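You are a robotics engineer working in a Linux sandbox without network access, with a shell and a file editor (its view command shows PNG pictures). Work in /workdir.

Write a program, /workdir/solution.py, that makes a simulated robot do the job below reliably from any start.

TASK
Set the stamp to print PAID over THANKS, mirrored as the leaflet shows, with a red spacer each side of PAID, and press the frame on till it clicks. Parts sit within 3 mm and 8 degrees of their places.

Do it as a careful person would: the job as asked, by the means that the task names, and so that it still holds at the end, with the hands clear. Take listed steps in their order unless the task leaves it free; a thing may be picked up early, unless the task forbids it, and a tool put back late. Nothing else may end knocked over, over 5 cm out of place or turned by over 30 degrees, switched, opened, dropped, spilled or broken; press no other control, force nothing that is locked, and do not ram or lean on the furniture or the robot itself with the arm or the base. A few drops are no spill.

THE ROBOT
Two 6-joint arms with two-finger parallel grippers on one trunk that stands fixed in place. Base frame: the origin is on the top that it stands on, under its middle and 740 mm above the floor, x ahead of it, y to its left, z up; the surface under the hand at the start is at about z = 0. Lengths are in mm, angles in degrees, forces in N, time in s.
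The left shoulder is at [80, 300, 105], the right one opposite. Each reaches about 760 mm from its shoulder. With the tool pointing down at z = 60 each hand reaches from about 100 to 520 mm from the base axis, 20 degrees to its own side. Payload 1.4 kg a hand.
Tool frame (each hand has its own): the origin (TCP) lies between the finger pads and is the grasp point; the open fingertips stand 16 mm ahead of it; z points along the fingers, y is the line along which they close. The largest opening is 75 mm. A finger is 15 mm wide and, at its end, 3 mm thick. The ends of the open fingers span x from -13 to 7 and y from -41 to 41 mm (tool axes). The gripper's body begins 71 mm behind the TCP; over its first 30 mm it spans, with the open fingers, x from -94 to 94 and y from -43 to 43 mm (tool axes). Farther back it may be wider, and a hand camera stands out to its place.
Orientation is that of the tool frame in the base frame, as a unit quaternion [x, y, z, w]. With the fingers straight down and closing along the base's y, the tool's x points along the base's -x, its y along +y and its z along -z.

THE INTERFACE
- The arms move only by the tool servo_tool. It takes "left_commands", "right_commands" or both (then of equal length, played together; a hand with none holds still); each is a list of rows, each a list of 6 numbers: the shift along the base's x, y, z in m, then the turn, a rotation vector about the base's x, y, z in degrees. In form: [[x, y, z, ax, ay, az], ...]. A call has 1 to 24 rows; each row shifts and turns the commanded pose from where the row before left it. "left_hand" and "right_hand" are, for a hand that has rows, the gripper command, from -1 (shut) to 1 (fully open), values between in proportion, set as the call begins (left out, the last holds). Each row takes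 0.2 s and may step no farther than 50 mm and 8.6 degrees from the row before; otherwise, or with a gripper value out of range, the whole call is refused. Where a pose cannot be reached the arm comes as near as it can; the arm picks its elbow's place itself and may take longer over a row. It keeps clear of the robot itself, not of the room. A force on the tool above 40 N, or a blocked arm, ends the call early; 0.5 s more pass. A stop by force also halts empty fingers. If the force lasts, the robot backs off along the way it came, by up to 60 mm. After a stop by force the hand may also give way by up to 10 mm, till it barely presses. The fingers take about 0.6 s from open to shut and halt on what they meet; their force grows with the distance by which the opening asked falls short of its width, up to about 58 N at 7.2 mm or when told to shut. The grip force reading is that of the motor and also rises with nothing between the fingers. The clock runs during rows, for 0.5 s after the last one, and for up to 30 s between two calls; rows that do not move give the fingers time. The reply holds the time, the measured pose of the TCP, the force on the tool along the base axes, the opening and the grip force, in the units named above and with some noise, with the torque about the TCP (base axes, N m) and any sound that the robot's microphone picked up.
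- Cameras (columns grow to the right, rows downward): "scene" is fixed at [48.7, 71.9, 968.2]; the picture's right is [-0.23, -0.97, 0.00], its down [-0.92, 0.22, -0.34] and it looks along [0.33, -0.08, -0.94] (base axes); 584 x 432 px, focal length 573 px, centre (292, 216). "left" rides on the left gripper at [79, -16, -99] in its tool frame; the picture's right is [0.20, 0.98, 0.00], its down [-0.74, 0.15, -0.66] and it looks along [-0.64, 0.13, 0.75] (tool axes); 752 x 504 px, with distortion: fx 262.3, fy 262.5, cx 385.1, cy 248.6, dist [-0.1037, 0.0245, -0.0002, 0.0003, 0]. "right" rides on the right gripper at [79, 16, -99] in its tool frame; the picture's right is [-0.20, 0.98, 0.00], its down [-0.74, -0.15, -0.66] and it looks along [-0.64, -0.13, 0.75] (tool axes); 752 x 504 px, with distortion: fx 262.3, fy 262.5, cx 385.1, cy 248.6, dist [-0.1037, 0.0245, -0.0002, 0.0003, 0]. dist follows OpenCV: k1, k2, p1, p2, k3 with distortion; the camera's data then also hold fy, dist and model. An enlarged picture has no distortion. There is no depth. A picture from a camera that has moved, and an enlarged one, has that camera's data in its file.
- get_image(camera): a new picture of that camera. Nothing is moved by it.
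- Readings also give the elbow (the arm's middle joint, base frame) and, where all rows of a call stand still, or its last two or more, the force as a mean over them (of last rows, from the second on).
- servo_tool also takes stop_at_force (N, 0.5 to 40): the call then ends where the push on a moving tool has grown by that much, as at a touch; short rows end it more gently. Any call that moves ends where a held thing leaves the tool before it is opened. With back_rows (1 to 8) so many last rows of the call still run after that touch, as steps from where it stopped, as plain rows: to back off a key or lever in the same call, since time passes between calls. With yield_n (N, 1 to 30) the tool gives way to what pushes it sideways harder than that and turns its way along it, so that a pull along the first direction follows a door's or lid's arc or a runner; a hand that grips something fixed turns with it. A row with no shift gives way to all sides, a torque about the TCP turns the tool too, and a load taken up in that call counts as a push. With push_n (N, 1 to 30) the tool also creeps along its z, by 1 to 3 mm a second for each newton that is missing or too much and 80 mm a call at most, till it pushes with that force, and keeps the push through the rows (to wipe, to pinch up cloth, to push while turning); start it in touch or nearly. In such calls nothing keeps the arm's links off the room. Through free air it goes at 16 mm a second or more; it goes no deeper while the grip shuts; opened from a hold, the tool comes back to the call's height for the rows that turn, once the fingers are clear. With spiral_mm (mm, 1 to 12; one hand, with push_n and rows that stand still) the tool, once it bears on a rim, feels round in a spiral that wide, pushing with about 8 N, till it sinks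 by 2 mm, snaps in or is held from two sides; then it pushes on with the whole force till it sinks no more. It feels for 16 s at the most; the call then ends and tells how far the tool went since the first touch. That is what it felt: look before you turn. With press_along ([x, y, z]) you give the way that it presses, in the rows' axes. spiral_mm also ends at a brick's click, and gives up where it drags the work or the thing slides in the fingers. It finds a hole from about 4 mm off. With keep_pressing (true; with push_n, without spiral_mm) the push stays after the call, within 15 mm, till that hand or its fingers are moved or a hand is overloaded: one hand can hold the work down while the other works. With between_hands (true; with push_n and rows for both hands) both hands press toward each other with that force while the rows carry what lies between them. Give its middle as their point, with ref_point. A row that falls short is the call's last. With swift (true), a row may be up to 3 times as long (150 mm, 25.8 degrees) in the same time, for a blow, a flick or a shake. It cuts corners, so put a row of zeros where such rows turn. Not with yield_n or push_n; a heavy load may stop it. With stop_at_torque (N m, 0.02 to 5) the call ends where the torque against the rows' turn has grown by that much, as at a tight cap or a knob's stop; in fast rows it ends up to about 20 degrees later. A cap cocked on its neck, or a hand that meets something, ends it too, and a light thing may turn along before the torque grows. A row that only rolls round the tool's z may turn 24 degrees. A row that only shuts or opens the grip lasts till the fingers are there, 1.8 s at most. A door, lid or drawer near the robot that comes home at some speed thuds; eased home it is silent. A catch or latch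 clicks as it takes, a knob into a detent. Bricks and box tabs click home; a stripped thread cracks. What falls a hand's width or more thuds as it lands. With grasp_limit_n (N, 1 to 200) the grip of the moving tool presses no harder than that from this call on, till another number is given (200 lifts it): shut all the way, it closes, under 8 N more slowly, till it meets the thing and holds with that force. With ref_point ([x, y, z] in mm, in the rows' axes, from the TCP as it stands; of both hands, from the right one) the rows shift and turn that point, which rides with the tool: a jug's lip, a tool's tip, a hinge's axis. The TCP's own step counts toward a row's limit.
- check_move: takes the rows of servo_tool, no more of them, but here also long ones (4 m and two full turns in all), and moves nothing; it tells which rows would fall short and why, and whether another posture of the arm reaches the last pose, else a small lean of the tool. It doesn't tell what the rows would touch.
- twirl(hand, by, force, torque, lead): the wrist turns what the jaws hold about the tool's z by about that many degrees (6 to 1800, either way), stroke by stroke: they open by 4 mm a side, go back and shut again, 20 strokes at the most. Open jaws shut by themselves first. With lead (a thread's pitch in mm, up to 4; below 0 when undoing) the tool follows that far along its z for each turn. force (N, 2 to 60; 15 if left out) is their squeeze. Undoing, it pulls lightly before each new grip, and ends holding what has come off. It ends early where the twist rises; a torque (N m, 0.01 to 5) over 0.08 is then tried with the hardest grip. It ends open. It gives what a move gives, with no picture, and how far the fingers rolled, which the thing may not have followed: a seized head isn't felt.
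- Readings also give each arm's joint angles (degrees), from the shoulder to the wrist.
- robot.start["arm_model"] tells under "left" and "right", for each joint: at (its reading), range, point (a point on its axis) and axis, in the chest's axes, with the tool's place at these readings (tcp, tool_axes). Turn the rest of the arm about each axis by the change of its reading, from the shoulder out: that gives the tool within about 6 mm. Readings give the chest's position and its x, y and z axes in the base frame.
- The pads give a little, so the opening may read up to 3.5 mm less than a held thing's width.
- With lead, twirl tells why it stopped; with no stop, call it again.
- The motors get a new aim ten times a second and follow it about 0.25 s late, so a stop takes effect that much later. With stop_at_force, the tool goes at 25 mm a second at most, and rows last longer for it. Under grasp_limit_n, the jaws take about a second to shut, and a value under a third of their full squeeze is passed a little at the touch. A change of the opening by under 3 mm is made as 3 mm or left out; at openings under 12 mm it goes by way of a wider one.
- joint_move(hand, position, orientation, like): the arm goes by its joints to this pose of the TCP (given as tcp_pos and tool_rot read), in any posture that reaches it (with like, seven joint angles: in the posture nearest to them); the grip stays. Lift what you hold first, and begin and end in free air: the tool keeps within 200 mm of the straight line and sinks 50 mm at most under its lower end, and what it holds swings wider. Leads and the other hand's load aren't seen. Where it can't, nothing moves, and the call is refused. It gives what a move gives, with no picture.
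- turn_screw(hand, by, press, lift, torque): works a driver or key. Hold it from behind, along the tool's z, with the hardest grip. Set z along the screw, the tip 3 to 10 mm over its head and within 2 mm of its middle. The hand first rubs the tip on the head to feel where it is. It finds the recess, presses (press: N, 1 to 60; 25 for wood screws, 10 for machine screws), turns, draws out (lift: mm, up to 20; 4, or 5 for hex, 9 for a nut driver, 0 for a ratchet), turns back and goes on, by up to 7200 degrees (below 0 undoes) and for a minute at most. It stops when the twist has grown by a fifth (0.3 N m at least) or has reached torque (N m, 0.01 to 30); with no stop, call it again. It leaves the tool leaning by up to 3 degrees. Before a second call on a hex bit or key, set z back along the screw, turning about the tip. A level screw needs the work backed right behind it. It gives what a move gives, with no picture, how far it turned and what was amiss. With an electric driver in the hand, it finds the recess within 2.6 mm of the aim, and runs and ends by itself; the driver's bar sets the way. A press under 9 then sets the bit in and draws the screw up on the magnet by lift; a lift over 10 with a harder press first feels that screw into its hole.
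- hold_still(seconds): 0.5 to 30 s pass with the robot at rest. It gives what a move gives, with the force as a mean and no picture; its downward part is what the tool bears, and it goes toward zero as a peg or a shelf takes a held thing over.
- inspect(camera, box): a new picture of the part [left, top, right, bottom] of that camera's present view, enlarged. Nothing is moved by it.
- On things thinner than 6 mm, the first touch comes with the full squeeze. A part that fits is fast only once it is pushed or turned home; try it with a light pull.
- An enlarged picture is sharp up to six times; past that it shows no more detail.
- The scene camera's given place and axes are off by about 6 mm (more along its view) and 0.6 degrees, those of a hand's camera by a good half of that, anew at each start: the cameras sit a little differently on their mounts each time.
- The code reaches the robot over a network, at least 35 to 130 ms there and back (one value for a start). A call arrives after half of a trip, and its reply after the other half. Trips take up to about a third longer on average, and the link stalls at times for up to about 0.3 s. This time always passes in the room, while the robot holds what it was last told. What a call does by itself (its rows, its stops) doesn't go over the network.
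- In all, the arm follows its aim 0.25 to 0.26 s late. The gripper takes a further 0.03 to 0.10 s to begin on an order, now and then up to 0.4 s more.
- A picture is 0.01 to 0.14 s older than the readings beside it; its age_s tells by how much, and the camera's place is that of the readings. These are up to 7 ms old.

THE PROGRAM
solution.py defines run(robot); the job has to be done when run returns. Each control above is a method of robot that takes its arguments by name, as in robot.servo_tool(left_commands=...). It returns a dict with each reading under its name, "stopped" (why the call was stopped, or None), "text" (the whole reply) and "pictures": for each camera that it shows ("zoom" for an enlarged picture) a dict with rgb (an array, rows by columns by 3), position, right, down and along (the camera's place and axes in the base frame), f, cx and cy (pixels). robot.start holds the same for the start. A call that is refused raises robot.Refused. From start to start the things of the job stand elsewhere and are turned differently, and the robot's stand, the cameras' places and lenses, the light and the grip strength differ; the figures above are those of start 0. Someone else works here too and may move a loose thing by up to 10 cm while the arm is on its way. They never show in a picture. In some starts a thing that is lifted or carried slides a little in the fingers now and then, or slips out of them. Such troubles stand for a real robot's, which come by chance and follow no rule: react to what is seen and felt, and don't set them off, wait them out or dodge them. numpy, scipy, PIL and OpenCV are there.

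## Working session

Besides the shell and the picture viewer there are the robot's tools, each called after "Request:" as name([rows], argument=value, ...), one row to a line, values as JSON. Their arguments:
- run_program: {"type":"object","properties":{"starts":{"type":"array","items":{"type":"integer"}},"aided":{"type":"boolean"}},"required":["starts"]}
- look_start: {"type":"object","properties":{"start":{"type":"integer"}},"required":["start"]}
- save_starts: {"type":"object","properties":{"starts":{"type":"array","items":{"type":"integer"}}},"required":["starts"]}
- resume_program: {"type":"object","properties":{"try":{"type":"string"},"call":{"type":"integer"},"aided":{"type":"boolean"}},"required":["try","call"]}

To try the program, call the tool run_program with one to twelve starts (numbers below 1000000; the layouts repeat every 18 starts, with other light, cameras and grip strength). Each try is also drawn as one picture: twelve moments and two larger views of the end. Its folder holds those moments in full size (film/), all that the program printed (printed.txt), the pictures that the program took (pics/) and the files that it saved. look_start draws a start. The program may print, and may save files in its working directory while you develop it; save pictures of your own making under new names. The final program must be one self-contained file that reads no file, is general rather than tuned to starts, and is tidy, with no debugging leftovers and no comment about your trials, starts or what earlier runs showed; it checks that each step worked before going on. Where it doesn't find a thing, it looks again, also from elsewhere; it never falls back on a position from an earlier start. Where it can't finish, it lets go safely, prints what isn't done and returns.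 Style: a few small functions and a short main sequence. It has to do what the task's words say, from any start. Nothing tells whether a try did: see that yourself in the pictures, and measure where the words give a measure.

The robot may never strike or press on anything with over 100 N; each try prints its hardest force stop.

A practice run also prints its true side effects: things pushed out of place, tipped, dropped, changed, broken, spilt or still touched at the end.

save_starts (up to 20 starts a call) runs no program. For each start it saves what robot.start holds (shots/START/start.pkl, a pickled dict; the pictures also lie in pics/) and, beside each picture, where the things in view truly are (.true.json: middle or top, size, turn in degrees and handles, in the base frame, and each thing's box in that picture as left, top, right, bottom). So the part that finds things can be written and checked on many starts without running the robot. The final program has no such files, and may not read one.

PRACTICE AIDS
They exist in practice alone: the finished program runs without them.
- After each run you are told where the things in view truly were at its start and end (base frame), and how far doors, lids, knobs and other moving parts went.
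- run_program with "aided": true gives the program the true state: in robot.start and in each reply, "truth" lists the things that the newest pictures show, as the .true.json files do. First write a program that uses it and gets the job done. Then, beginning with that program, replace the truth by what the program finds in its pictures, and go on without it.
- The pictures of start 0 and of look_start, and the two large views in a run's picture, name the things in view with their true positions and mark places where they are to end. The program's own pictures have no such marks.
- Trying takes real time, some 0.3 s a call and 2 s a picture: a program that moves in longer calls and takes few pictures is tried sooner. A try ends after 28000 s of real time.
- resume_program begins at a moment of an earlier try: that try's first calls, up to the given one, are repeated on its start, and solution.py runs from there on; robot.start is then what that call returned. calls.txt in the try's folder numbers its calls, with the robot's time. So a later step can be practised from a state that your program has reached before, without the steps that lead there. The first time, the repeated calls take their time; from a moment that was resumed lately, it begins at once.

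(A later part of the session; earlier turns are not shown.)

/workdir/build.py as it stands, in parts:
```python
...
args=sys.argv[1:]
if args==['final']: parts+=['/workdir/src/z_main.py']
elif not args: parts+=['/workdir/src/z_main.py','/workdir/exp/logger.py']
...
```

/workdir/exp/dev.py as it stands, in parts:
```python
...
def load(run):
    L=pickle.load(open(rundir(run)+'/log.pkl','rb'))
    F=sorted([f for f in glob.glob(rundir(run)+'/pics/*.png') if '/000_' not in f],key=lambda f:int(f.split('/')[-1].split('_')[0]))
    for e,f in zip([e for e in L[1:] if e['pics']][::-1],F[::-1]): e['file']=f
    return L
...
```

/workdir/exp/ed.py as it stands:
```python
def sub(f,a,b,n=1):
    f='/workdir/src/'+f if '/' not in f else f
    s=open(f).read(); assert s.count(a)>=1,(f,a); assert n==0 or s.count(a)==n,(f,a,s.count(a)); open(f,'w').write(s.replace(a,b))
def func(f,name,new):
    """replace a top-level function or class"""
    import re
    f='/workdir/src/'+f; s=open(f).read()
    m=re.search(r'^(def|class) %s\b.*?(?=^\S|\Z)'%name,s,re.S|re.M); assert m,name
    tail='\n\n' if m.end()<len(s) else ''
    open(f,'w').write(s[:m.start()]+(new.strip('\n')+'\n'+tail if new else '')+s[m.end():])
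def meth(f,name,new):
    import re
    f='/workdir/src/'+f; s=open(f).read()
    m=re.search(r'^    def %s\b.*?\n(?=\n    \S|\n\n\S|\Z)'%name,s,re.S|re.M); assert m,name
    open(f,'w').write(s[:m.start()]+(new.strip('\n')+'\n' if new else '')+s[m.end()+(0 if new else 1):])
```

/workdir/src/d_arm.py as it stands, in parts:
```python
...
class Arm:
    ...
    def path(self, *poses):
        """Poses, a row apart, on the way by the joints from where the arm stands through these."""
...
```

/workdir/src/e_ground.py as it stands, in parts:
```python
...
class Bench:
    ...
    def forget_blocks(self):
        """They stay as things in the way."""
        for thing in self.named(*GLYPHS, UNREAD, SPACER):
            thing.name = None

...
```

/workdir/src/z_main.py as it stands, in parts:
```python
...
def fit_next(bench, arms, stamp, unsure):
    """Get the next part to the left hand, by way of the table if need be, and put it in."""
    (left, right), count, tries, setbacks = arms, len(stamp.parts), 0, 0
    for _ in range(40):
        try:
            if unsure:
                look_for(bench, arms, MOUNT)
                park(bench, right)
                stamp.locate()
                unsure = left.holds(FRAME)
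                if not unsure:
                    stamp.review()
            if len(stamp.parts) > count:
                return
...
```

```bash
cd /workdir/exp && cat > t35.py <<'E'
from dev import *
for d in sorted(glob.glob('/workdir/runs/02[2345]*')):
    if not os.path.exists(d+'/log.pkl'): continue
    L=pickle.load(open(d+'/log.pkl','rb'))
    for l in open(d+'/dbg.txt'):
        if 'not in the fingers' in l and 'SETBACK' in l and l[0].isdigit():
            n=int(l.split()[0]); e=L[n]; a=e['args']; h='left' if 'left_commands' in a else 'right'
            g=max(x['n'] for x in L[:n+1] if x['kind']=='servo_tool' and x['args'].get(h+'_hand')==-1)
            print(d[-11:],n,l.split()[3],h[0],'calls since grip',n-g,len(a[h+'_commands']),e[h+'_tcp_pos'],e['stopped'],e.get('heard'))
E
python t35.py
```

```text
023_start15 323 D l calls since grip 1 3 [40.3, -167.7, 108.8] None None
023_start15 634 D r calls since grip 1 3 [27.1, -165.8, 94.4] None None
023_start15 980 D r calls since grip 1 3 [28.5, -165.9, 92.2] None None
023_start22 499 A l calls since grip 1 3 [183.7, 61.7, 83.8] stopped in row 3 (left hand): the held thing left the tool; the commanded pose is now the measured one None
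023_start25 852 spacer l calls since grip 1 3 [169.6, 94.4, 85.9] stopped in row 3 (left hand): the held thing left the tool; the commanded pose is now the measured one None
023_start25 1137 unread r calls since grip 5 24 [193.9, -48.9, 122.6] stopped in row 20 (right hand): the held thing left the tool; the commanded pose is now the measured one None
023_start25 1221 unread l calls since grip 16 1 [251.8, 332.0, 34.1] stopped in row 1 (left hand): the held thing left the tool; the commanded pose is now the measured one None
023_start35 137 spacer r calls since grip 11 23 [200.8, -15.1, 60.7] stopped in row 23 (right hand): the held thing left the tool; the commanded pose is now the measured one None
023_start35 856 unread l calls since grip 12 13 [245.5, 209.3, 83.1] stopped in row 5 (left hand): the held thing left the tool; the commanded pose is now the measured one None
023_start35 882 spacer l calls since grip 1 3 [244.1, 291.3, 107.5] None None
023_start35 989 spacer l calls since grip 1 3 [247.4, 291.8, 107.5] None None
023_start35 1102 spacer l calls since grip 1 3 [244.0, 289.8, 103.2] None None
024_start18 1213 T l calls since grip 5 23 [222.0, 257.3, 130.0] stopped in row 14 (left hand): the held thing left the tool; the commanded pose is now the measured one thud
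024_start32 666 S l calls since grip 10 12 [280.8, 256.0, 70.4] stopped in row 8 (left hand): the held thing left the tool; the commanded pose is now the measured one None
024_start32 1117 H l calls since grip 1 3 [151.4, 83.3, 80.8] stopped in row 3 (left hand): the held thing left the tool; the commanded pose is now the measured one None
024_start32 1476 frame r calls since grip 96 1 [261.1, -354.3, 119.4] stopped in row 1 (right hand): the held thing left the tool; the commanded pose is now the measured one None
024_start39 653 A l calls since grip 1 3 [274.2, 248.2, 78.8] stopped in row 3 (left hand): the held thing left the tool; the commanded pose is now the measured one None
024_start39 801 A l calls since grip 36 1 [273.5, 351.3, 45.0] stopped in row 1 (left hand): the held thing left the tool; the commanded pose is now the measured one None
024_start39 1631 K l calls since grip 1 3 [172.5, 108.8, 82.9] stopped in row 3 (left hand): the held thing left the tool; the commanded pose is now the measured one None
024_start45 380 A r calls since grip 1 3 [269.6, -123.3, 86.6] stopped in row 3 (right hand): the held thing left the tool; the commanded pose is now the measured one None
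025_start52 660 A r calls since grip 5 22 [175.4, -33.1, 117.8] stopped in row 18 (right hand): the held thing left the tool; the commanded pose is now the measured one thud
025_start54 172 spacer l calls since grip 5 16 [263.4, 84.7, 117.1] stopped in row 8 (left hand): the held thing left the tool; the commanded pose is now the measured one None
025_start58 407 A l calls since grip 5 24 [266.9, 143.7, 111.7] stopped in row 15 (left hand): the held thing left the tool; the commanded pose is now the measured one None
025_start58 1176 N l calls since grip 1 3 [172.9, 107.2, 79.4] stopped in row 3 (left hand): the held thing left the tool; the commanded pose is now the measured one None
```

```bash
cd /workdir/exp && python - <<'E'
from ed import *
sub('z_main.py','''    for _ in range(40):
        try:
''','''    for step in range(1, 45):
        if step % 15 == 0:
            bench.forget_blocks()
        try:
''')
E
cd .. && cat build.py && python build.py && python -c "import solution" ; rm -f dbg.txt
```

```text
import sys,glob
parts=sorted(glob.glob('/workdir/src/[a-y]_*.py'))
args=sys.argv[1:]
if args==['final']: parts+=['/workdir/src/z_main.py']
elif not args: parts+=['/workdir/src/z_main.py','/workdir/exp/logger.py']
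else: parts+=['/workdir/exp/'+a for a in args]+['/workdir/exp/logger.py']
s=''.join(open(p).read() for p in parts); compile(s,'solution.py','exec'); open('/workdir/solution.py','w').write(s); print(len(s.splitlines()),'lines')
1509 lines
```

Request:
run_program(starts=[68,79,74,76,55,60,62,64,65,67,75,77], aided=true)

```text
start 68: the program ran to its end; ended at 1907 s after 1740 calls; force stops 1, the hardest at 40 N; side effects: none; picture: runs/026_start68/film.png
truly, at the start (base frame, mm): stamp mount middle [208.0, 153.0, 18.0], turned 149.0 degrees; blank spacer middle [322.0, -192.0, 19.0], turned -159.0 degrees; letter p block middle [425.0, 52.0, 7.0], turned -164.0 degrees; letter a block middle [283.0, -221.0, 21.0], turned -100.0 degrees; letter i block middle [116.0, -187.0, 13.0], turned 136.0 degrees; letter d block middle [184.0, -166.0, 21.0], turned 76.0 degrees; blank spacer middle [281.0, -126.0, 19.0], turned 109.0 degrees; letter t block middle [129.0, -67.0, 13.0], turned 87.0 degrees; letter h block middle [338.0, -64.0, 21.0], turned -75.0 degrees; letter a block middle [376.0, -221.0, 21.0], turned 111.0 degrees; letter n block middle [446.0, -191.0, 21.0], turned 29.0 degrees; letter k block middle [411.0, -243.0, 7.0], turned -14.0 degrees; letter s block middle [79.0, -69.0, 13.0], turned 1.0 degrees; type frame middle [408.0, -71.0, 13.0], turned -67.0 degrees; stamp leaflet middle [580.0, 193.0, 133.0], turned -89.0 degrees; type board middle [320.0, -100.0, 4.0], turned -90.0 degrees
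truly, at the end (base frame, mm): stamp mount middle [208.0, 153.0, 18.0], turned 149.0 degrees; blank spacer middle [245.0, 149.0, 37.0], turned -31.0 degrees; letter p block middle [233.0, 156.0, 39.0], turned -31.0 degrees; letter a block middle [306.0, 271.0, 13.0], turned -6.0 degrees; letter i block middle [209.0, 170.0, 39.0], turned -31.0 degrees; letter d block middle [197.0, 177.0, 39.0], turned -31.0 degrees; blank spacer middle [185.0, 184.0, 37.0], turned 149.0 degrees; letter t block middle [129.0, -67.0, 13.0], turned 88.0 degrees; letter h block middle [339.0, -65.0, 21.0], turned -75.0 degrees; letter a block middle [221.0, 163.0, 39.0], turned -31.0 degrees; letter n block middle [448.0, -191.0, 21.0], turned 29.0 degrees; letter k block middle [221.0, 34.0, 10.0], turned 83.0 degrees; letter s block middle [169.0, 158.0, 39.0], turned -31.0 degrees; type frame middle [409.0, -71.0, 13.0], turned -67.0 degrees; letter l block middle [316.0, -129.0, 21.0], turned 176.0 degrees; type board middle [321.0, -101.0, 4.0], turned -90.0 degrees
Not done: the unread block is not where it was. Still to go in: K, N, A, H, T, frame.
calls 1741 cpu 468

start 79: the program ran to its end; ended at 1545 s after 1495 calls; force stops 0; side effects: none; picture: runs/026_start79/film.png
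truly, at the start (base frame, mm): stamp mount middle [267.0, 72.0, 18.0], turned 92.0 degrees; blank spacer middle [418.0, -139.0, 19.0], turned -92.0 degrees; letter p block middle [474.0, -269.0, 21.0], turned 27.0 degrees; letter a block middle [347.0, -297.0, 7.0], turned 175.0 degrees; letter i block middle [245.0, -293.0, 7.0], turned -23.0 degrees; letter d block middle [202.0, -145.0, 7.0], turned -97.0 degrees; blank spacer middle [433.0, -74.0, 19.0], turned 142.0 degrees; letter t block middle [160.0, -49.0, 13.0], turned 32.0 degrees; letter h block middle [514.0, -228.0, 21.0], turned 167.0 degrees; letter a block middle [471.0, -63.0, 21.0], turned 78.0 degrees; letter n block middle [422.0, -240.0, 21.0], turned -95.0 degrees; letter k block middle [420.0, -298.0, 8.0], turned -170.0 degrees; letter s block middle [273.0, -204.0, 21.0], turned 107.0 degrees; type frame middle [485.0, -150.0, 13.0], turned -90.0 degrees; stamp leaflet middle [544.0, 224.0, 133.0], turned -107.0 degrees; letter l block middle [365.0, -178.0, 21.0], turned 176.0 degrees
truly, at the end (base frame, mm): stamp mount middle [267.0, 72.0, 18.0], turned 92.0 degrees; blank spacer middle [284.0, 39.0, 37.0], turned -88.0 degrees; letter p block middle [283.0, 53.0, 39.0], turned -88.0 degrees; letter a block middle [251.0, 65.0, 39.0], turned -88.0 degrees; letter i block middle [282.0, 81.0, 39.0], turned -88.0 degrees; letter d block middle [281.0, 95.0, 39.0], turned -88.0 degrees; blank spacer middle [281.0, 109.0, 37.0], turned 92.0 degrees; letter t block middle [252.0, 37.0, 39.0], turned -87.0 degrees; letter h block middle [252.0, 51.0, 39.0], turned -88.0 degrees; letter a block middle [283.0, 67.0, 39.0], turned -88.0 degrees; letter n block middle [251.0, 79.0, 39.0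], turned 92.0 degrees; letter k block middle [250.0, 93.0, 39.0], turned -88.0 degrees; letter s block middle [250.0, 107.0, 39.0], turned 92.0 degrees; type frame middle [267.0, 72.0, 40.0], turned -88.0 degrees; letter l block middle [364.0, -177.0, 21.0], turned 175.0 degrees; letter e block middle [309.0, -121.0, 21.0], turned -92.0 degrees
Done: the blocks are in and the frame has clicked.
calls 1496 cpu 227

start 74: the program ran to its end; ended at 1747 s after 1610 calls; force stops 0; side effects: none; picture: runs/026_start74/film.png
truly, at the start (base frame, mm): stamp mount middle [293.0, 79.0, 18.0], turned 55.0 degrees; blank spacer middle [419.0, -58.0, 19.0], turned -141.0 degrees; letter p block middle [426.0, -201.0, 21.0], turned 59.0 degrees; letter a block middle [416.0, -141.0, 21.0], turned -171.0 degrees; letter d block middle [153.0, -272.0, 13.0], turned -146.0 degrees; blank spacer middle [346.0, -295.0, 7.0], turned -110.0 degrees; letter t block middle [302.0, -198.0, 21.0], turned -62.0 degrees; letter h block middle [364.0, -220.0, 21.0], turned -12.0 degrees; letter n block middle [547.0, -270.0, 8.0], turned -93.0 degrees; letter k block middle [310.0, -234.0, 21.0], turned -83.0 degrees; type frame middle [506.0, -166.0, 13.0], turned 175.0 degrees; letter l block middle [365.0, -178.0, 21.0], turned 176.0 degrees; type board middle [370.0, -150.0, 4.0], turned -90.0 degrees; letter e block middle [310.0, -122.0, 21.0], turned -91.0 degrees; stamp leaflet middle [629.0, 147.0, 133.0], turned -91.0 degrees
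truly, at the end (base frame, mm): stamp mount middle [293.0, 79.0, 18.0], turned 54.0 degrees; blank spacer middle [327.0, 99.0, 37.0], turned -126.0 degrees; letter p block middle [294.0, 53.0, 39.0], turned -126.0 degrees; letter a block middle [277.0, 83.0, 39.0], turned -126.0 degrees; letter i block middle [310.0, 76.0, 39.0], turned -126.0 degrees; letter d block middle [318.0, 88.0, 39.0], turned -126.0 degrees; blank spacer middle [286.0, 42.0, 37.0], turned 54.0 degrees; letter t block middle [261.0, 60.0, 39.0], turned -126.0 degrees; letter h block middle [269.0, 72.0, 39.0], turned 54.0 degrees; letter a block middle [302.0, 65.0, 39.0], turned -126.0 degrees; letter n block middle [285.0, 94.0, 39.0], turned 54.0 degrees; letter k block middle [293.0, 106.0, 39.0], turned -126.0 degrees; letter s block middle [302.0, 117.0, 39.0], turned 54.0 degrees; type frame middle [293.0, 79.0, 40.0], turned -126.0 degrees; letter l block middle [365.0, -178.0, 21.0], turned 176.0 degrees; letter e block middle [310.0, -122.0, 21.0], turned -91.0 degrees
Done: the blocks are in and the frame has clicked.
calls 1611 cpu 261

start 76: the program ran to its end; ended at 1234 s after 1225 calls; force stops 0; side effects: none; picture: runs/026_start76/film.png
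truly, at the start (base frame, mm): stamp mount middle [350.0, 191.0, 18.0], turned 86.0 degrees; blank spacer middle [457.0, 46.0, 7.0], turned 173.0 degrees; letter p block middle [336.0, -192.0, 21.0], turned 14.0 degrees; letter a block middle [312.0, -23.0, 21.0], turned 58.0 degrees; letter i block middle [222.0, -33.0, 21.0], turned -33.0 degrees; letter d block middle [229.0, -116.0, 21.0], turned 102.0 degrees; blank spacer middle [370.0, -222.0, 19.0], turned 178.0 degrees; letter h block middle [504.0, -179.0, 21.0], turned -165.0 degrees; letter a block middle [494.0, -9.0, 21.0], turned 171.0 degrees; letter n block middle [389.0, 3.0, 21.0], turned 9.0 degrees; letter k block middle [410.0, -124.0, 21.0], turned -153.0 degrees; letter s block middle [47.0, -157.0, 13.0], turned 72.0 degrees; type frame middle [485.0, -100.0, 13.0], turned -90.0 degrees; letter l block middle [365.0, -128.0, 21.0], turned 176.0 degrees; type board middle [370.0, -100.0, 4.0], turned -90.0 degrees; stamp leaflet middle [620.0, 170.0, 133.0], turned -90.0 degrees
truly, at the end (base frame, mm): stamp mount middle [350.0, 191.0, 18.0], turned 86.0 degrees; blank spacer middle [362.0, 155.0, 37.0], turned -94.0 degrees; letter p block middle [364.0, 170.0, 39.0], turned -93.0 degrees; letter a block middle [365.0, 184.0, 39.0], turned -94.0 degrees; letter i block middle [366.0, 198.0, 39.0], turned -94.0 degrees; letter d block middle [367.0, 212.0, 39.0], turned -94.0 degrees; blank spacer middle [368.0, 226.0, 37.0], turned -94.0 degrees; letter t block middle [332.0, 158.0, 39.0], turned -95.0 degrees; letter h block middle [333.0, 172.0, 39.0], turned -94.0 degrees; letter a block middle [334.0, 186.0, 39.0], turned -94.0 degrees; letter n block middle [335.0, 200.0,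 39.0], turned -94.0 degrees; letter k block middle [336.0, 214.0, 39.0], turned -94.0 degrees; letter s block middle [337.0, 228.0, 39.0], turned -94.0 degrees; type frame middle [350.0, 191.0, 40.0], turned 85.0 degrees; letter l block middle [365.0, -128.0, 21.0], turned 175.0 degrees; type board middle [370.0, -100.0, 4.0], turned -90.0 degrees
Done: the blocks are in and the frame has clicked.
calls 1226 cpu 221

start 55: the program ran to its end; ended at 1493 s after 1452 calls; force stops 0; side effects: none; picture: runs/026_start55/film.png
truly, at the start (base frame, mm): stamp mount middle [294.0, 54.0, 18.0], turned 47.0 degrees; blank spacer middle [322.0, -129.0, 19.0], turned 22.0 degrees; letter p block middle [413.0, -215.0, 21.0], turned 19.0 degrees; letter a block middle [360.0, -175.0, 21.0], turned -105.0 degrees; letter i block middle [241.0, -120.0, 21.0], turned -38.0 degrees; letter d block middle [283.0, -210.0, 21.0], turned 134.0 degrees; blank spacer middle [488.0, -97.0, 19.0], turned -72.0 degrees; letter t block middle [281.0, -353.0, 7.0], turned 172.0 degrees; letter h block middle [378.0, -321.0, 21.0], turned -179.0 degrees; letter a block middle [425.0, -326.0, 21.0], turned -176.0 degrees; letter n block middle [347.0, -52.0, 7.0], turned 64.0 degrees; letter k block middle [455.0, -121.0, 21.0], turned -56.0 degrees; letter s block middle [134.0, -217.0, 13.0], turned -6.0 degrees; type frame middle [498.0, -290.0, 13.0], turned 120.0 degrees; letter l block middle [360.0, -231.0, 21.0], turned 177.0 degrees; type board middle [365.0, -203.0, 4.0], turned -89.0 degrees
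truly, at the end (base frame, mm): stamp mount middle [294.0, 55.0, 18.0], turned 47.0 degrees; blank spacer middle [330.0, 70.0, 37.0], turned 47.0 degrees; letter p block middle [291.0, 29.0, 39.0], turned -133.0 degrees; letter a block middle [301.0, 40.0, 39.0], turned -133.0 degrees; letter i block middle [311.0, 50.0, 39.0], turned -133.0 degrees; letter d block middle [320.0, 60.0, 39.0], turned -133.0 degrees; blank spacer middle [282.0, 19.0, 37.0], turned -133.0 degrees; letter t block middle [259.0, 40.0, 39.0], turned -134.0 degrees; letter h block middle [269.0, 51.0, 39.0], turned -133.0 degrees; letter a block middle [279.0, 61.0, 39.0], turned -133.0 degrees; letter n block middle [288.0, 71.0, 39.0], turned 47.0 degrees; letter k block middle [298.0, 81.0, 39.0], turned -133.0 degrees; letter s block middle [308.0, 91.0, 39.0], turned 47.0 degrees; type frame middle [294.0, 55.0, 40.0], turned -133.0 degrees; letter l block middle [361.0, -234.0, 21.0], turned 177.0 degrees; letter e block middle [305.0, -180.0, 21.0], turned -90.0 degrees
Done: the blocks are in and the frame has clicked.
calls 1453 cpu 235

start 60: the program ran to its end; ended at 1305 s after 1307 calls; force stops 0; side effects: none; picture: runs/026_start60/film.png
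truly, at the start (base frame, mm): stamp mount middle [261.0, 198.0, 18.0], turned -49.0 degrees; blank spacer middle [386.0, -22.0, 19.0], turned 51.0 degrees; letter p block middle [367.0, 19.0, 21.0], turned 16.0 degrees; letter a block middle [497.0, -46.0, 21.0], turned 105.0 degrees; letter i block middle [109.0, -91.0, 13.0], turned -63.0 degrees; letter d block middle [223.0, -167.0, 21.0], turned 114.0 degrees; blank spacer middle [401.0, -148.0, 19.0], turned 32.0 degrees; letter t block middle [197.0, 9.0, 7.0], turned 107.0 degrees; letter h block middle [328.0, 48.0, 7.0], turned -103.0 degrees; letter a block middle [409.0, -192.0, 21.0], turned 104.0 degrees; letter n block middle [315.0, -23.0, 21.0], turned 44.0 degrees; letter k block middle [372.0, -188.0, 21.0], turned -144.0 degrees; letter s block middle [163.0, -205.0, 13.0], turned 34.0 degrees; type frame middle [491.0, -127.0, 13.0], turned 93.0 degrees; stamp leaflet middle [538.0, 256.0, 133.0], turned -93.0 degrees; letter l block middle [365.0, -128.0, 21.0], turned 176.0 degrees
truly, at the end (base frame, mm): stamp mount middle [261.0, 198.0, 18.0], turned -49.0 degrees; blank spacer middle [249.0, 236.0, 37.0], turned 131.0 degrees; letter p block middle [286.0, 193.0, 39.0], turned -49.0 degrees; letter a block middle [277.0, 204.0, 39.0], turned -49.0 degrees; letter i block middle [268.0, 214.0, 39.0], turned -49.0 degrees; letter d block middle [259.0, 225.0, 39.0], turned -49.0 degrees; blank spacer middle [296.0, 183.0, 37.0], turned 131.0 degrees; letter t block middle [272.0, 162.0, 39.0], turned -48.0 degrees; letter h block middle [263.0, 173.0, 39.0], turned -49.0 degrees; letter a block middle [254.0, 183.0, 39.0], turned -49.0 degrees; letter n block middle [245.0, 194.0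, 39.0], turned 131.0 degrees; letter k block middle [235.0, 205.0, 39.0], turned -49.0 degrees; letter s block middle [226.0, 215.0, 39.0], turned 131.0 degrees; type frame middle [261.0, 198.0, 40.0], turned 131.0 degrees; letter l block middle [365.0, -128.0, 21.0], turned 175.0 degrees; stamp leaflet middle [538.0, 256.0, 133.0], turned -93.0 degrees
Done: the blocks are in and the frame has clicked.
calls 1308 cpu 212

start 62: the program ran to its end; ended at 1400 s after 1368 calls; force stops 0; side effects: none; picture: runs/026_start62/film.png
truly, at the start (base frame, mm): stamp mount middle [327.0, 133.0, 18.0], turned -54.0 degrees; blank spacer middle [311.0, -211.0, 19.0], turned 90.0 degrees; letter p block middle [364.0, 43.0, 8.0], turned 5.0 degrees; letter a block middle [419.0, 43.0, 7.0], turned 104.0 degrees; letter i block middle [259.0, -38.0, 21.0], turned -51.0 degrees; letter d block middle [182.0, -227.0, 13.0], turned 57.0 degrees; blank spacer middle [423.0, -136.0, 19.0], turned -142.0 degrees; letter t block middle [278.0, -98.0, 21.0], turned -130.0 degrees; letter h block middle [515.0, -196.0, 21.0], turned -19.0 degrees; letter a block middle [480.0, -202.0, 21.0], turned 4.0 degrees; letter n block middle [359.0, -253.0, 7.0], turned -168.0 degrees; letter k block middle [363.0, -34.0, 21.0], turned 28.0 degrees; letter s block middle [293.0, -17.0, 21.0], turned -141.0 degrees; type frame middle [485.0, -100.0, 13.0], turned -90.0 degrees; letter l block middle [365.0, -128.0, 21.0], turned 176.0 degrees; type board middle [370.0, -100.0, 4.0], turned -90.0 degrees
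truly, at the end (base frame, mm): stamp mount middle [326.0, 133.0, 18.0], turned -54.0 degrees; blank spacer middle [360.0, 115.0, 37.0], turned 127.0 degrees; letter p block middle [351.0, 126.0, 39.0], turned -53.0 degrees; letter a block middle [343.0, 138.0, 39.0], turned -53.0 degrees; letter i block middle [334.0, 149.0, 39.0], turned -53.0 degrees; letter d block middle [326.0, 160.0, 39.0], turned -54.0 degrees; blank spacer middle [317.0, 171.0, 37.0], turned 126.0 degrees; letter t block middle [334.0, 97.0, 39.0], turned -54.0 degrees; letter h block middle [326.0, 108.0, 39.0], turned 127.0 degrees; letter a block middle [317.0, 119.0, 39.0], turned -53.0 degrees; letter n block middle [309.0, 131.0, 39.0], turned -53.0 degrees; letter k block middle [301.0, 142.0, 39.0], turned -53.0 degrees; letter s block middle [292.0, 153.0, 39.0], turned 127.0 degrees; type frame middle [326.0, 133.0, 40.0], turned 126.0 degrees; letter l block middle [365.0, -129.0, 21.0], turned 175.0 degrees; type board middle [370.0, -101.0, 4.0], turned -90.0 degrees
Done: the blocks are in and the frame has clicked.
calls 1369 cpu 212

start 64: the program ran to its end; ended at 1412 s after 1386 calls; force stops 0; side effects: none; picture: runs/026_start64/film.png
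truly, at the start (base frame, mm): stamp mount middle [285.0, 102.0, 18.0], turned 32.0 degrees; blank spacer middle [342.0, -89.0, 19.0], turned 180.0 degrees; letter p block middle [397.0, -40.0, 21.0], turned 61.0 degrees; letter a block middle [427.0, -262.0, 21.0], turned -139.0 degrees; letter i block middle [248.0, -63.0, 21.0], turned -166.0 degrees; letter d block middle [177.0, -237.0, 21.0], turned -114.0 degrees; blank spacer middle [326.0, -290.0, 8.0], turned 176.0 degrees; letter h block middle [290.0, -138.0, 21.0], turned 166.0 degrees; letter a block middle [308.0, -97.0, 21.0], turned -120.0 degrees; letter n block middle [418.0, -228.0, 21.0], turned -112.0 degrees; letter k block middle [427.0, -5.0, 8.0], turned 180.0 degrees; letter s block middle [260.0, -223.0, 21.0], turned -19.0 degrees; type frame middle [435.0, -150.0, 13.0], turned -90.0 degrees; letter l block middle [315.0, -178.0, 21.0], turned 176.0 degrees; type board middle [320.0, -150.0, 4.0], turned -90.0 degrees; letter e block middle [260.0, -122.0, 21.0], turned -91.0 degrees
truly, at the end (base frame, mm): stamp mount middle [285.0, 102.0, 18.0], turned 32.0 degrees; blank spacer middle [246.0, 96.0, 37.0], turned 32.0 degrees; letter p block middle [294.0, 126.0, 39.0], turned 32.0 degrees; letter a block middle [298.0, 92.0, 39.0], turned 32.0 degrees; letter i block middle [270.0, 111.0, 39.0], turned 32.0 degrees; letter d block middle [258.0, 104.0, 39.0], turned 32.0 degrees; blank spacer middle [306.0, 133.0, 37.0], turned 31.0 degrees; letter t block middle [322.0, 107.0, 39.0], turned 32.0 degrees; letter h block middle [310.0, 100.0, 39.0], turned 32.0 degrees; letter a block middle [282.0, 119.0, 39.0], turned 32.0 degrees; letter n block middle [286.0, 85.0, 39.0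], turned 32.0 degrees; letter k block middle [275.0, 77.0, 39.0], turned 32.0 degrees; letter s block middle [263.0, 70.0, 39.0], turned -148.0 degrees; type frame middle [285.0, 102.0, 40.0], turned -148.0 degrees; letter l block middle [315.0, -178.0, 21.0], turned 176.0 degrees; type board middle [320.0, -150.0, 4.0], turned -90.0 degrees
Done: the blocks are in and the frame has clicked.
calls 1387 cpu 230

start 65: the program ran to its end; ended at 1532 s after 1478 calls; force stops 0; side effects: none; picture: runs/026_start65/film.png
truly, at the start (base frame, mm): stamp mount middle [296.0, 164.0, 18.0], turned 154.0 degrees; blank spacer middle [423.0, -8.0, 7.0], turned 7.0 degrees; letter p block middle [404.0, -192.0, 21.0], turned -45.0 degrees; letter a block middle [383.0, -235.0, 21.0], turned -3.0 degrees; letter i block middle [137.0, 8.0, 13.0], turned 22.0 degrees; letter d block middle [280.0, -112.0, 21.0], turned 78.0 degrees; blank spacer middle [376.0, -104.0, 19.0], turned 78.0 degrees; letter t block middle [200.0, -235.0, 7.0], turned -83.0 degrees; letter h block middle [340.0, -137.0, 21.0], turned -85.0 degrees; letter a block middle [356.0, -4.0, 8.0], turned -7.0 degrees; letter n block middle [398.0, -274.0, 21.0], turned 158.0 degrees; letter k block middle [489.0, -230.0, 21.0], turned 117.0 degrees; letter s block middle [190.0, -145.0, 13.0], turned 95.0 degrees; type frame middle [485.0, -150.0, 13.0], turned -90.0 degrees; letter l block middle [365.0, -178.0, 21.0], turned 176.0 degrees; type board middle [370.0, -150.0, 4.0], turned -90.0 degrees
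truly, at the end (base frame, mm): stamp mount middle [296.0, 164.0, 18.0], turned 154.0 degrees; blank spacer middle [334.0, 163.0, 37.0], turned 154.0 degrees; letter p block middle [321.0, 169.0, 39.0], turned -26.0 degrees; letter a block middle [308.0, 175.0, 39.0], turned -26.0 degrees; letter i block middle [295.0, 181.0, 39.0], turned 154.0 degrees; letter d block middle [283.0, 187.0, 39.0], turned -26.0 degrees; blank spacer middle [270.0, 194.0, 37.0], turned 154.0 degrees; letter t block middle [320.0, 135.0, 39.0], turned -25.0 degrees; letter h block middle [307.0, 141.0, 39.0], turned 154.0 degrees; letter a block middle [295.0, 148.0, 39.0], turned -25.0 degrees; letter n block middle [282.0, 153.0, 39.0], turned -25.0 degrees; letter k block middle [269.0, 159.0, 39.0], turned -25.0 degrees; letter s block middle [257.0, 165.0, 39.0], turned 155.0 degrees; type frame middle [296.0, 164.0, 40.0], turned 154.0 degrees; letter l block middle [364.0, -181.0, 21.0], turned 176.0 degrees; letter e block middle [308.0, -126.0, 21.0], turned -91.0 degrees
Done: the blocks are in and the frame has clicked.
calls 1479 cpu 206

start 67: the program ran to its end; ended at 2539 s after 2442 calls; force stops 0; side effects: none; picture: runs/026_start67/film.png
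truly, at the start (base frame, mm): stamp mount middle [311.0, 120.0, 18.0], turned 174.0 degrees; blank spacer middle [443.0, -1.0, 19.0], turned -18.0 degrees; letter p block middle [343.0, -69.0, 21.0], turned -153.0 degrees; letter a block middle [457.0, -67.0, 21.0], turned -154.0 degrees; letter i block middle [259.0, -251.0, 8.0], turned 30.0 degrees; letter d block middle [283.0, -249.0, 13.0], turned 141.0 degrees; blank spacer middle [329.0, -110.0, 19.0], turned -106.0 degrees; letter t block middle [201.0, -59.0, 7.0], turned -102.0 degrees; letter h block middle [332.0, -235.0, 13.0], turned 79.0 degrees; letter a block middle [413.0, -89.0, 21.0], turned -180.0 degrees; letter n block middle [365.0, -184.0, 21.0], turned -174.0 degrees; letter k block middle [416.0, -199.0, 21.0], turned -17.0 degrees; type frame middle [500.0, -179.0, 13.0], turned 11.0 degrees; letter l block middle [365.0, -128.0, 21.0], turned 176.0 degrees; type board middle [370.0, -100.0, 4.0], turned -90.0 degrees; stamp leaflet middle [628.0, 208.0, 133.0], turned -90.0 degrees
truly, at the end (base frame, mm): stamp mount middle [311.0, 120.0, 18.0], turned 174.0 degrees; blank spacer middle [277.0, 139.0, 37.0], turned 174.0 degrees; letter p block middle [332.0, 133.0, 39.0], turned -6.0 degrees; letter a block middle [315.0, 104.0, 39.0], turned -6.0 degrees; letter i block middle [305.0, 136.0, 39.0], turned 174.0 degrees; letter d block middle [291.0, 138.0, 39.0], turned -6.0 degrees; blank spacer middle [346.0, 131.0, 37.0], turned 173.0 degrees; letter t block middle [343.0, 101.0, 39.0], turned -6.0 degrees; letter h block middle [329.0, 102.0, 39.0], turned 174.0 degrees; letter a block middle [318.0, 135.0, 39.0], turned -6.0 degrees; letter n block middle [301.0, 105.0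, 39.0], turned -6.0 degrees; letter k block middle [287.0, 107.0, 39.0], turned -6.0 degrees; letter s block middle [273.0, 109.0, 39.0], turned -6.0 degrees; type frame middle [311.0, 120.0, 40.0], turned 174.0 degrees; letter l block middle [365.0, -130.0, 21.0], turned 176.0 degrees; type board middle [369.0, -102.0, 4.0], turned -90.0 degrees
Done: the blocks are in and the frame has clicked.
calls 2443 cpu 541

start 75: the program ran to its end; ended at 1491 s after 1446 calls; force stops 0; side effects: none; picture: runs/026_start75/film.png
truly, at the start (base frame, mm): stamp mount middle [329.0, 18.0, 18.0], turned 166.0 degrees; blank spacer middle [508.0, -320.0, 19.0], turned 174.0 degrees; letter p block middle [349.0, -190.0, 21.0], turned 70.0 degrees; letter a block middle [430.0, -255.0, 21.0], turned 35.0 degrees; letter i block middle [289.0, -344.0, 13.0], turned -69.0 degrees; letter d block middle [130.0, -335.0, 13.0], turned 53.0 degrees; blank spacer middle [406.0, -52.0, 7.0], turned -85.0 degrees; letter t block middle [76.0, -134.0, 13.0], turned 82.0 degrees; letter h block middle [350.0, -323.0, 21.0], turned 115.0 degrees; letter a block middle [499.0, -102.0, 21.0], turned 22.0 degrees; letter n block middle [452.0, -299.0, 21.0], turned -28.0 degrees; letter k block middle [399.0, -219.0, 21.0], turned -176.0 degrees; letter s block middle [174.0, -88.0, 13.0], turned 60.0 degrees; type frame middle [485.0, -200.0, 13.0], turned -90.0 degrees; letter l block middle [365.0, -228.0, 21.0], turned 176.0 degrees; type board middle [370.0, -200.0, 4.0], turned -90.0 degrees
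truly, at the end (base frame, mm): stamp mount middle [329.0, 18.0, 18.0], turned 166.0 degrees; blank spacer middle [298.0, 42.0, 37.0], turned 166.0 degrees; letter p block middle [352.0, 28.0, 39.0], turned -14.0 degrees; letter a block middle [331.0, 2.0, 39.0], turned -14.0 degrees; letter i block middle [325.0, 35.0, 39.0], turned 166.0 degrees; letter d block middle [312.0, 39.0, 39.0], turned -14.0 degrees; blank spacer middle [366.0, 25.0, 37.0], turned 166.0 degrees; letter t block middle [359.0, -5.0, 39.0], turned -15.0 degrees; letter h block middle [345.0, -2.0, 39.0], turned -14.0 degrees; letter a block middle [339.0, 31.0, 39.0], turned -14.0 degrees; letter n block middle [318.0, 5.0, 39.0], turned 166.0 degrees; letter k block middle [304.0, 9.0, 39.0], turned -14.0 degrees; letter s block middle [291.0, 12.0, 39.0], turned 166.0 degrees; type frame middle [329.0, 18.0, 40.0], turned -15.0 degrees; letter l block middle [365.0, -228.0, 21.0], turned 175.0 degrees; letter e block middle [310.0, -172.0, 21.0], turned -91.0 degrees
Done: the blocks are in and the frame has clicked.
calls 1447 cpu 233

start 77: the program ran to its end; ended at 547 s after 509 calls; force stops 0; side effects: none; picture: runs/026_start77/film.png
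truly, at the start (base frame, mm): stamp mount middle [199.0, 235.0, 18.0], turned -32.0 degrees; blank spacer middle [380.0, -137.0, 11.0], turned 153.0 degrees; letter p block middle [162.0, -77.0, 21.0], turned 118.0 degrees; letter a block middle [197.0, -197.0, 8.0], turned -8.0 degrees; letter i block middle [-87.0, 45.0, 13.0], turned 82.0 degrees; letter d block middle [73.0, -58.0, 21.0], turned -21.0 degrees; blank spacer middle [209.0, 69.0, 19.0], turned -177.0 degrees; letter t block middle [87.0, 51.0, 21.0], turned 56.0 degrees; letter h block middle [309.0, -164.0, 21.0], turned 159.0 degrees; letter a block middle [168.0, 68.0, 21.0], turned -175.0 degrees; letter n block middle [266.0, 98.0, 8.0], turned 0.0 degrees; letter k block middle [340.0, -95.0, 21.0], turned 35.0 degrees; letter s block middle [85.0, 16.0, 21.0], turned -13.0 degrees; type frame middle [327.0, -14.0, 13.0], turned 92.0 degrees; stamp leaflet middle [482.0, 212.0, 133.0], turned -90.0 degrees; letter l block middle [215.0, -78.0, 21.0], turned 176.0 degrees
truly, at the end (base frame, mm): stamp mount middle [199.0, 235.0, 18.0], turned -32.0 degrees; blank spacer middle [380.0, -137.0, 11.0], turned 153.0 degrees; letter p block middle [162.0, -77.0, 21.0], turned 118.0 degrees; letter a block middle [210.0, 22.0, 21.0], turned -176.0 degrees; letter i block middle [-89.0, 43.0, 13.0], turned 81.0 degrees; letter d block middle [190.0, 259.0, 39.0], turned -32.0 degrees; blank spacer middle [177.0, 267.0, 37.0], turned -32.0 degrees; letter t block middle [87.0, 51.0, 21.0], turned 56.0 degrees; letter h block middle [309.0, -164.0, 21.0], turned 159.0 degrees; letter a block middle [168.0, 68.0, 21.0], turned -175.0 degrees; letter n block middle [292.0, 311.0, 13.0], turned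 -178.0 degrees; letter k block middle [340.0, -95.0, 21.0], turned 35.0 degrees; letter s block middle [85.0, 16.0, 21.0], turned -13.0 degrees; type frame middle [327.0, -14.0, 13.0], turned 92.0 degrees; letter e block middle [160.0, -22.0, 21.0], turned -91.0 degrees; letter l block middle [215.0, -78.0, 21.0], turned 175.0 degrees
Not done: the left arm has no way there. Still to go in: I, A, P, spacer, S, K, N, A, H, T, frame.
calls 510 cpu 259
```

```bash
cd /workdir; grep -E "take|SETB|things|grip|load" runs/026_start68/dbg.txt | sed -n '/^9[0-9][0-9] /,$p' | cut -c1-280 | head -70; echo; grep -E "take|SETB|things" runs/026_start77/dbg.txt | cut -c1-330
```

```text
908 take left S 300.8 348.1  11.9 | 1.0
919 grip   0.5   1.1  -0.4  -0.3  -0.1  -0.2 |
922 load S   3.0   0.3  15.5 |  -0.4  -0.8   1.2  -0.1  -0.1   0.0 | 0.9 14.1 
926 load S   2.5   0.4  16.3 |  -0.0   0.1  -1.0  -0.0   0.0   0.0 | 0.88 14.1 
948 take right unread block 412.3 -242.8   6.4 | 0.0
959 grip   0.4  -0.1   1.4  -0.1   0.1  -0.0 |
962 load unread block   2.9  -0.2  13.7 |  -0.9   0.7   0.0  -0.5  -0.0  -0.1 | 0.85 14.1 
969 load unread block   3.0  -0.2  13.7 |  -0.0   0.0   0.1   0.0  -0.2  -0.0 | 0.9 14.1 
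988 take left K 155.9  67.9  15.5 | 1.0
1000 grip   0.2   0.3   1.3  -0.4   0.3   0.0 |
1002 SETBACK the K is not in the fingers
1090 things H[340, -66, 18] E[261, -76, 19] frame[409, -76, 11] N[447, -189, 18] L[316, -125, 23] T[128, -72, 14] A[297, 274, 12] None[222, 44, 16] mount[211, 162, 34] None[138, 179, 16]
1090 SETBACK no K is in sight
1103 SETBACK the unread block is not where it was
1193 things frame[415, -60, 13] E[263, -63, 19] H[341, -54, 18] N[449, -178, 17] L[314, -129, 22] T[136, -62, 14] unread block[228, 46, 12]* A[308, 271, 19] mount[215, 164, 35]
1200 take left unread block 214.7  58.5  14.8 | -0.04
1205 SETBACK the unread block is not where it was
1300 things frame[413, -75, 12] N[447, -191, 17] A[316, 267, 11] unread block[208, 60, 29]* T[121, -44, 9] E[253, -51, 2] H[330, -42, -4] L[308, -106, -10] None[138, 184, 16] mount[208, 150, 37] None[274, 130, 16]
1306 SETBACK the unread block is not where it was
1390 things E[261, -75, 19] frame[410, -76, 11] N[447, -190, 18] L[316, -124, 25] T[128, -72, 14] A[306, 276, 12] unread block[211, 53, 12]* H[327, -45, -2] mount[211, 162, 34]
1398 take left unread block 213.5  64.0  18.2 | 0.0
1403 SETBACK the unread block is not where it was
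1419 take left unread block 217.1  65.4  20.0 | 0.0
1424 SETBACK the unread block is not where it was
1439 take left unread block 217.0  64.8  -2.2 | -0.03
1444 SETBACK the unread block is not where it was
1538 things frame[415, -74, 12] E[263, -77, 19] H[340, -69, 18] N[448, -193, 18] L[314, -129, 22] T[136, -64, 14] A[314, 270, 12] mount[215, 164, 34] None[221, 35, 16]
1538 SETBACK no K is in sight
1629 things frame[413, -75, 13] H[341, -69, 18] N[447, -191, 17] L[315, -127, 23] E[261, -77, 23] A[315, 268, 11] unread block[207, 68, 31]* L[120, -34, 0] None[238, -30, 16] mount[207, 150, 37]
1637 SETBACK the unread block is not where it was
1723 things H[342, -65, 18] E[260, -76, 19] frame[410, -76, 11] N[447, -190, 18] L[316, -125, 24] T[128, -72, 14] A[306, 276, 12] unread block[222, 41, 11]* None[208, 62, 16] None[116, -41, 16] mount[211, 163, 34] None[270, 130, 16]
1732 take left unread block 211.0  65.6  21.7 | -0.0
1737 SETBACK the unread block is not where it was

94 things H[304, -162, 19] frame[312, -19, 13] L[213, -81, 19] P[164, -83, 20] E[159, -28, 19] S[81, 11, 19] spacer[209, 67, 18] T[81, 44, 19] K[334, -99, 20] spacer[368, -136, 11] D[70, -66, 20] unread block[197, -182, 7]* unread block[269, 97, 9]* A[166, 66, 22] mount[199, 235, 33]
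105 take left spacer 207.4  67.0  18.8 | 1.0
158 take left D  68.4 -59.6  25.8 | 1.0
200 take left D 269.5 348.2  11.1 | 1.0
247 take left unread block 264.3  98.2   7.8 | -0.04
292 take left unread block 270.4 350.1   7.5 | -0.0
334 take left N 291.5 311.3  10.4 | 1.0
340 take right unread block 198.4 -198.0   8.1 | -0.0
385 take left A 208.3  19.8  21.7 | 1.0
466 things K[344, -96, 21] frame[319, -20, 16] L[218, -84, 18] E[159, -30, 18] A[209, 17, 19] spacer[370, -131, 12] H[314, -162, 20] T[81, 45, 19] N[297, 313, 11] A[167, 66, 21] P[162, -80, 21] None[389, 10, 16] I[-92, 42, 20] S[82, 13, 27] mount[199, 236, 34]
473 take left I -92.5  44.8  20.9 | 1.0
487 SETBACK no room for the I
487 SETBACK the left arm has no way there
487 SETBACK the left arm has no way there
487 SETBACK the left arm has no way there
487 SETBACK the left arm has no way there
487 SETBACK the left arm has no way there
487 SETBACK the left arm has no way there
487 SETBACK the left arm has no way there
487 SETBACK the left arm has no way there
487 SETBACK the left arm has no way there
487 SETBACK the left arm has no way there
487 SETBACK no room for the I
487 SETBACK the left arm has no way there
```

```bash
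cd /workdir && grep -E "take|SETB|things" runs/026_start67/dbg.txt | cut -c1-100 | head -64
```

```text
98 things D[287, -264, 11] H[341, -248, 10] N[376, -197, 18] L[374, -141, 18] spacer[337, -123, 17] 
112 take right spacer 445.5  -5.5  17.6 | 1.0
159 take left spacer 131.0  -2.6  12.4 | 1.0
203 take right D 283.4 -249.9  10.9 | 1.0
204 SETBACK the right hand has no grip on the D
222 SETBACK the D is not where it was
234 SETBACK the unread block is not where it was
246 take left unread block 248.4 -267.1  16.7 | -0.0
260 SETBACK the left hand did not get down to the unread block
350 things H[338, -246, 11] N[373, -194, 20] spacer[337, -116, 17] E[311, -78, 19] P[334, -76, 18] A
350 SETBACK the left arm has no way there
362 take left unread block 186.4 -76.2  11.1 | -0.0
408 take left T 278.8 346.9  10.9 | 1.0
415 SETBACK the D is not where it was
507 things H[335, -239, 11] N[371, -187, 18] E[315, -71, 18] A[414, -90, 19] spacer[330, -109, 21] P
511 take right D 283.1 -251.2  10.9 | 1.0
520 SETBACK the D is not where it was
537 take right D 283.3 -251.7  10.9 | 1.0
538 SETBACK the right hand has no grip on the D
631 things H[340, -235, 10] N[374, -182, 18] L[372, -124, 18] spacer[327, -108, 17] A[418, -87, 18] 
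631 SETBACK the left arm has no way there
644 take right D 283.2 -251.0  11.0 | 1.0
765 things H[339, -245, 11] N[369, -196, 20] E[316, -81, 24] P[329, -81, 24] spacer[333, -120, 18] D
772 take left D 130.0  -0.2  15.6 | 1.0
814 take right unread block 256.3 -249.2   8.2 | -0.0
853 take left unread block 118.6   3.1  10.8 | -0.0
895 take left unread block 271.1 250.6   8.6 | 0.0
945 take left unread block 270.7 203.1   8.7 | 0.0
987 SETBACK the I is not where it was
999 SETBACK the I is not where it was
1013 take left unread block 152.5 121.0  10.3 | -0.0
1024 SETBACK the left hand did not get down to the unread block
1039 take right unread block 170.5 128.6  12.2 | 0.0
1081 take left unread block 128.6  -0.4  10.5 | -0.0
1129 take left unread block 149.5  73.9   9.3 | 0.1
1172 take left unread block 270.8 246.4   8.4 | -0.0
1221 take left unread block 196.3 105.1   9.0 | -0.0
1264 take left unread block 316.4 264.5  13.8 | -1.0
1306 take left unread block 354.6 310.7   7.6 | -0.0
1354 take left I 274.9 203.2  12.0 | 1.0
1474 things N[365, -193, 19] A[408, -96, 20] A[461, -68, 19] spacer[329, -117, 18] P[339, -73, 21] L
1479 take right A 414.3 -98.4  20.6 | 1.0
1521 take left A 129.4  -0.3  14.3 | 1.0
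1565 take right P 343.0 -78.3  21.5 | 1.0
1609 take left P 130.3   0.4  13.5 | 1.0
1655 take right spacer 329.0 -116.5  18.0 | 1.0
1696 take left spacer 129.6  -0.1  12.1 | 1.0
1744 take left S  64.0 -69.9  17.6 | 1.0
1786 take left S 291.8 199.3  13.1 | 1.0
1830 take right K 416.1 -207.1  19.7 | 1.0
1874 take left K 132.6  -0.3  14.4 | 1.0
1927 take right N 363.7 -188.4  20.4 | 1.0
1970 take left N 132.4   1.0  13.7 | 1.0
2014 take right A 457.8 -71.9  18.8 | 1.0
2057 take left A 128.6  -1.6  14.0 | 1.0
2100 take right H 331.5 -237.1  11.6 | 1.0
2144 take left H 132.9   0.5  13.4 | 1.0
2185 take left T 278.5 345.7  11.2 | 1.0
2227 take right frame 500.1 -182.1  11.0 | 1.0
2268 take left frame 130.8  -0.4   7.3 | 1.0
2290 SETBACK the mount is not where it was
2304 SETBACK the mount is not where it was
2348 take left frame 273.1 350.4   5.5 | 1.0
2399 SETBACK the frame did not click
```

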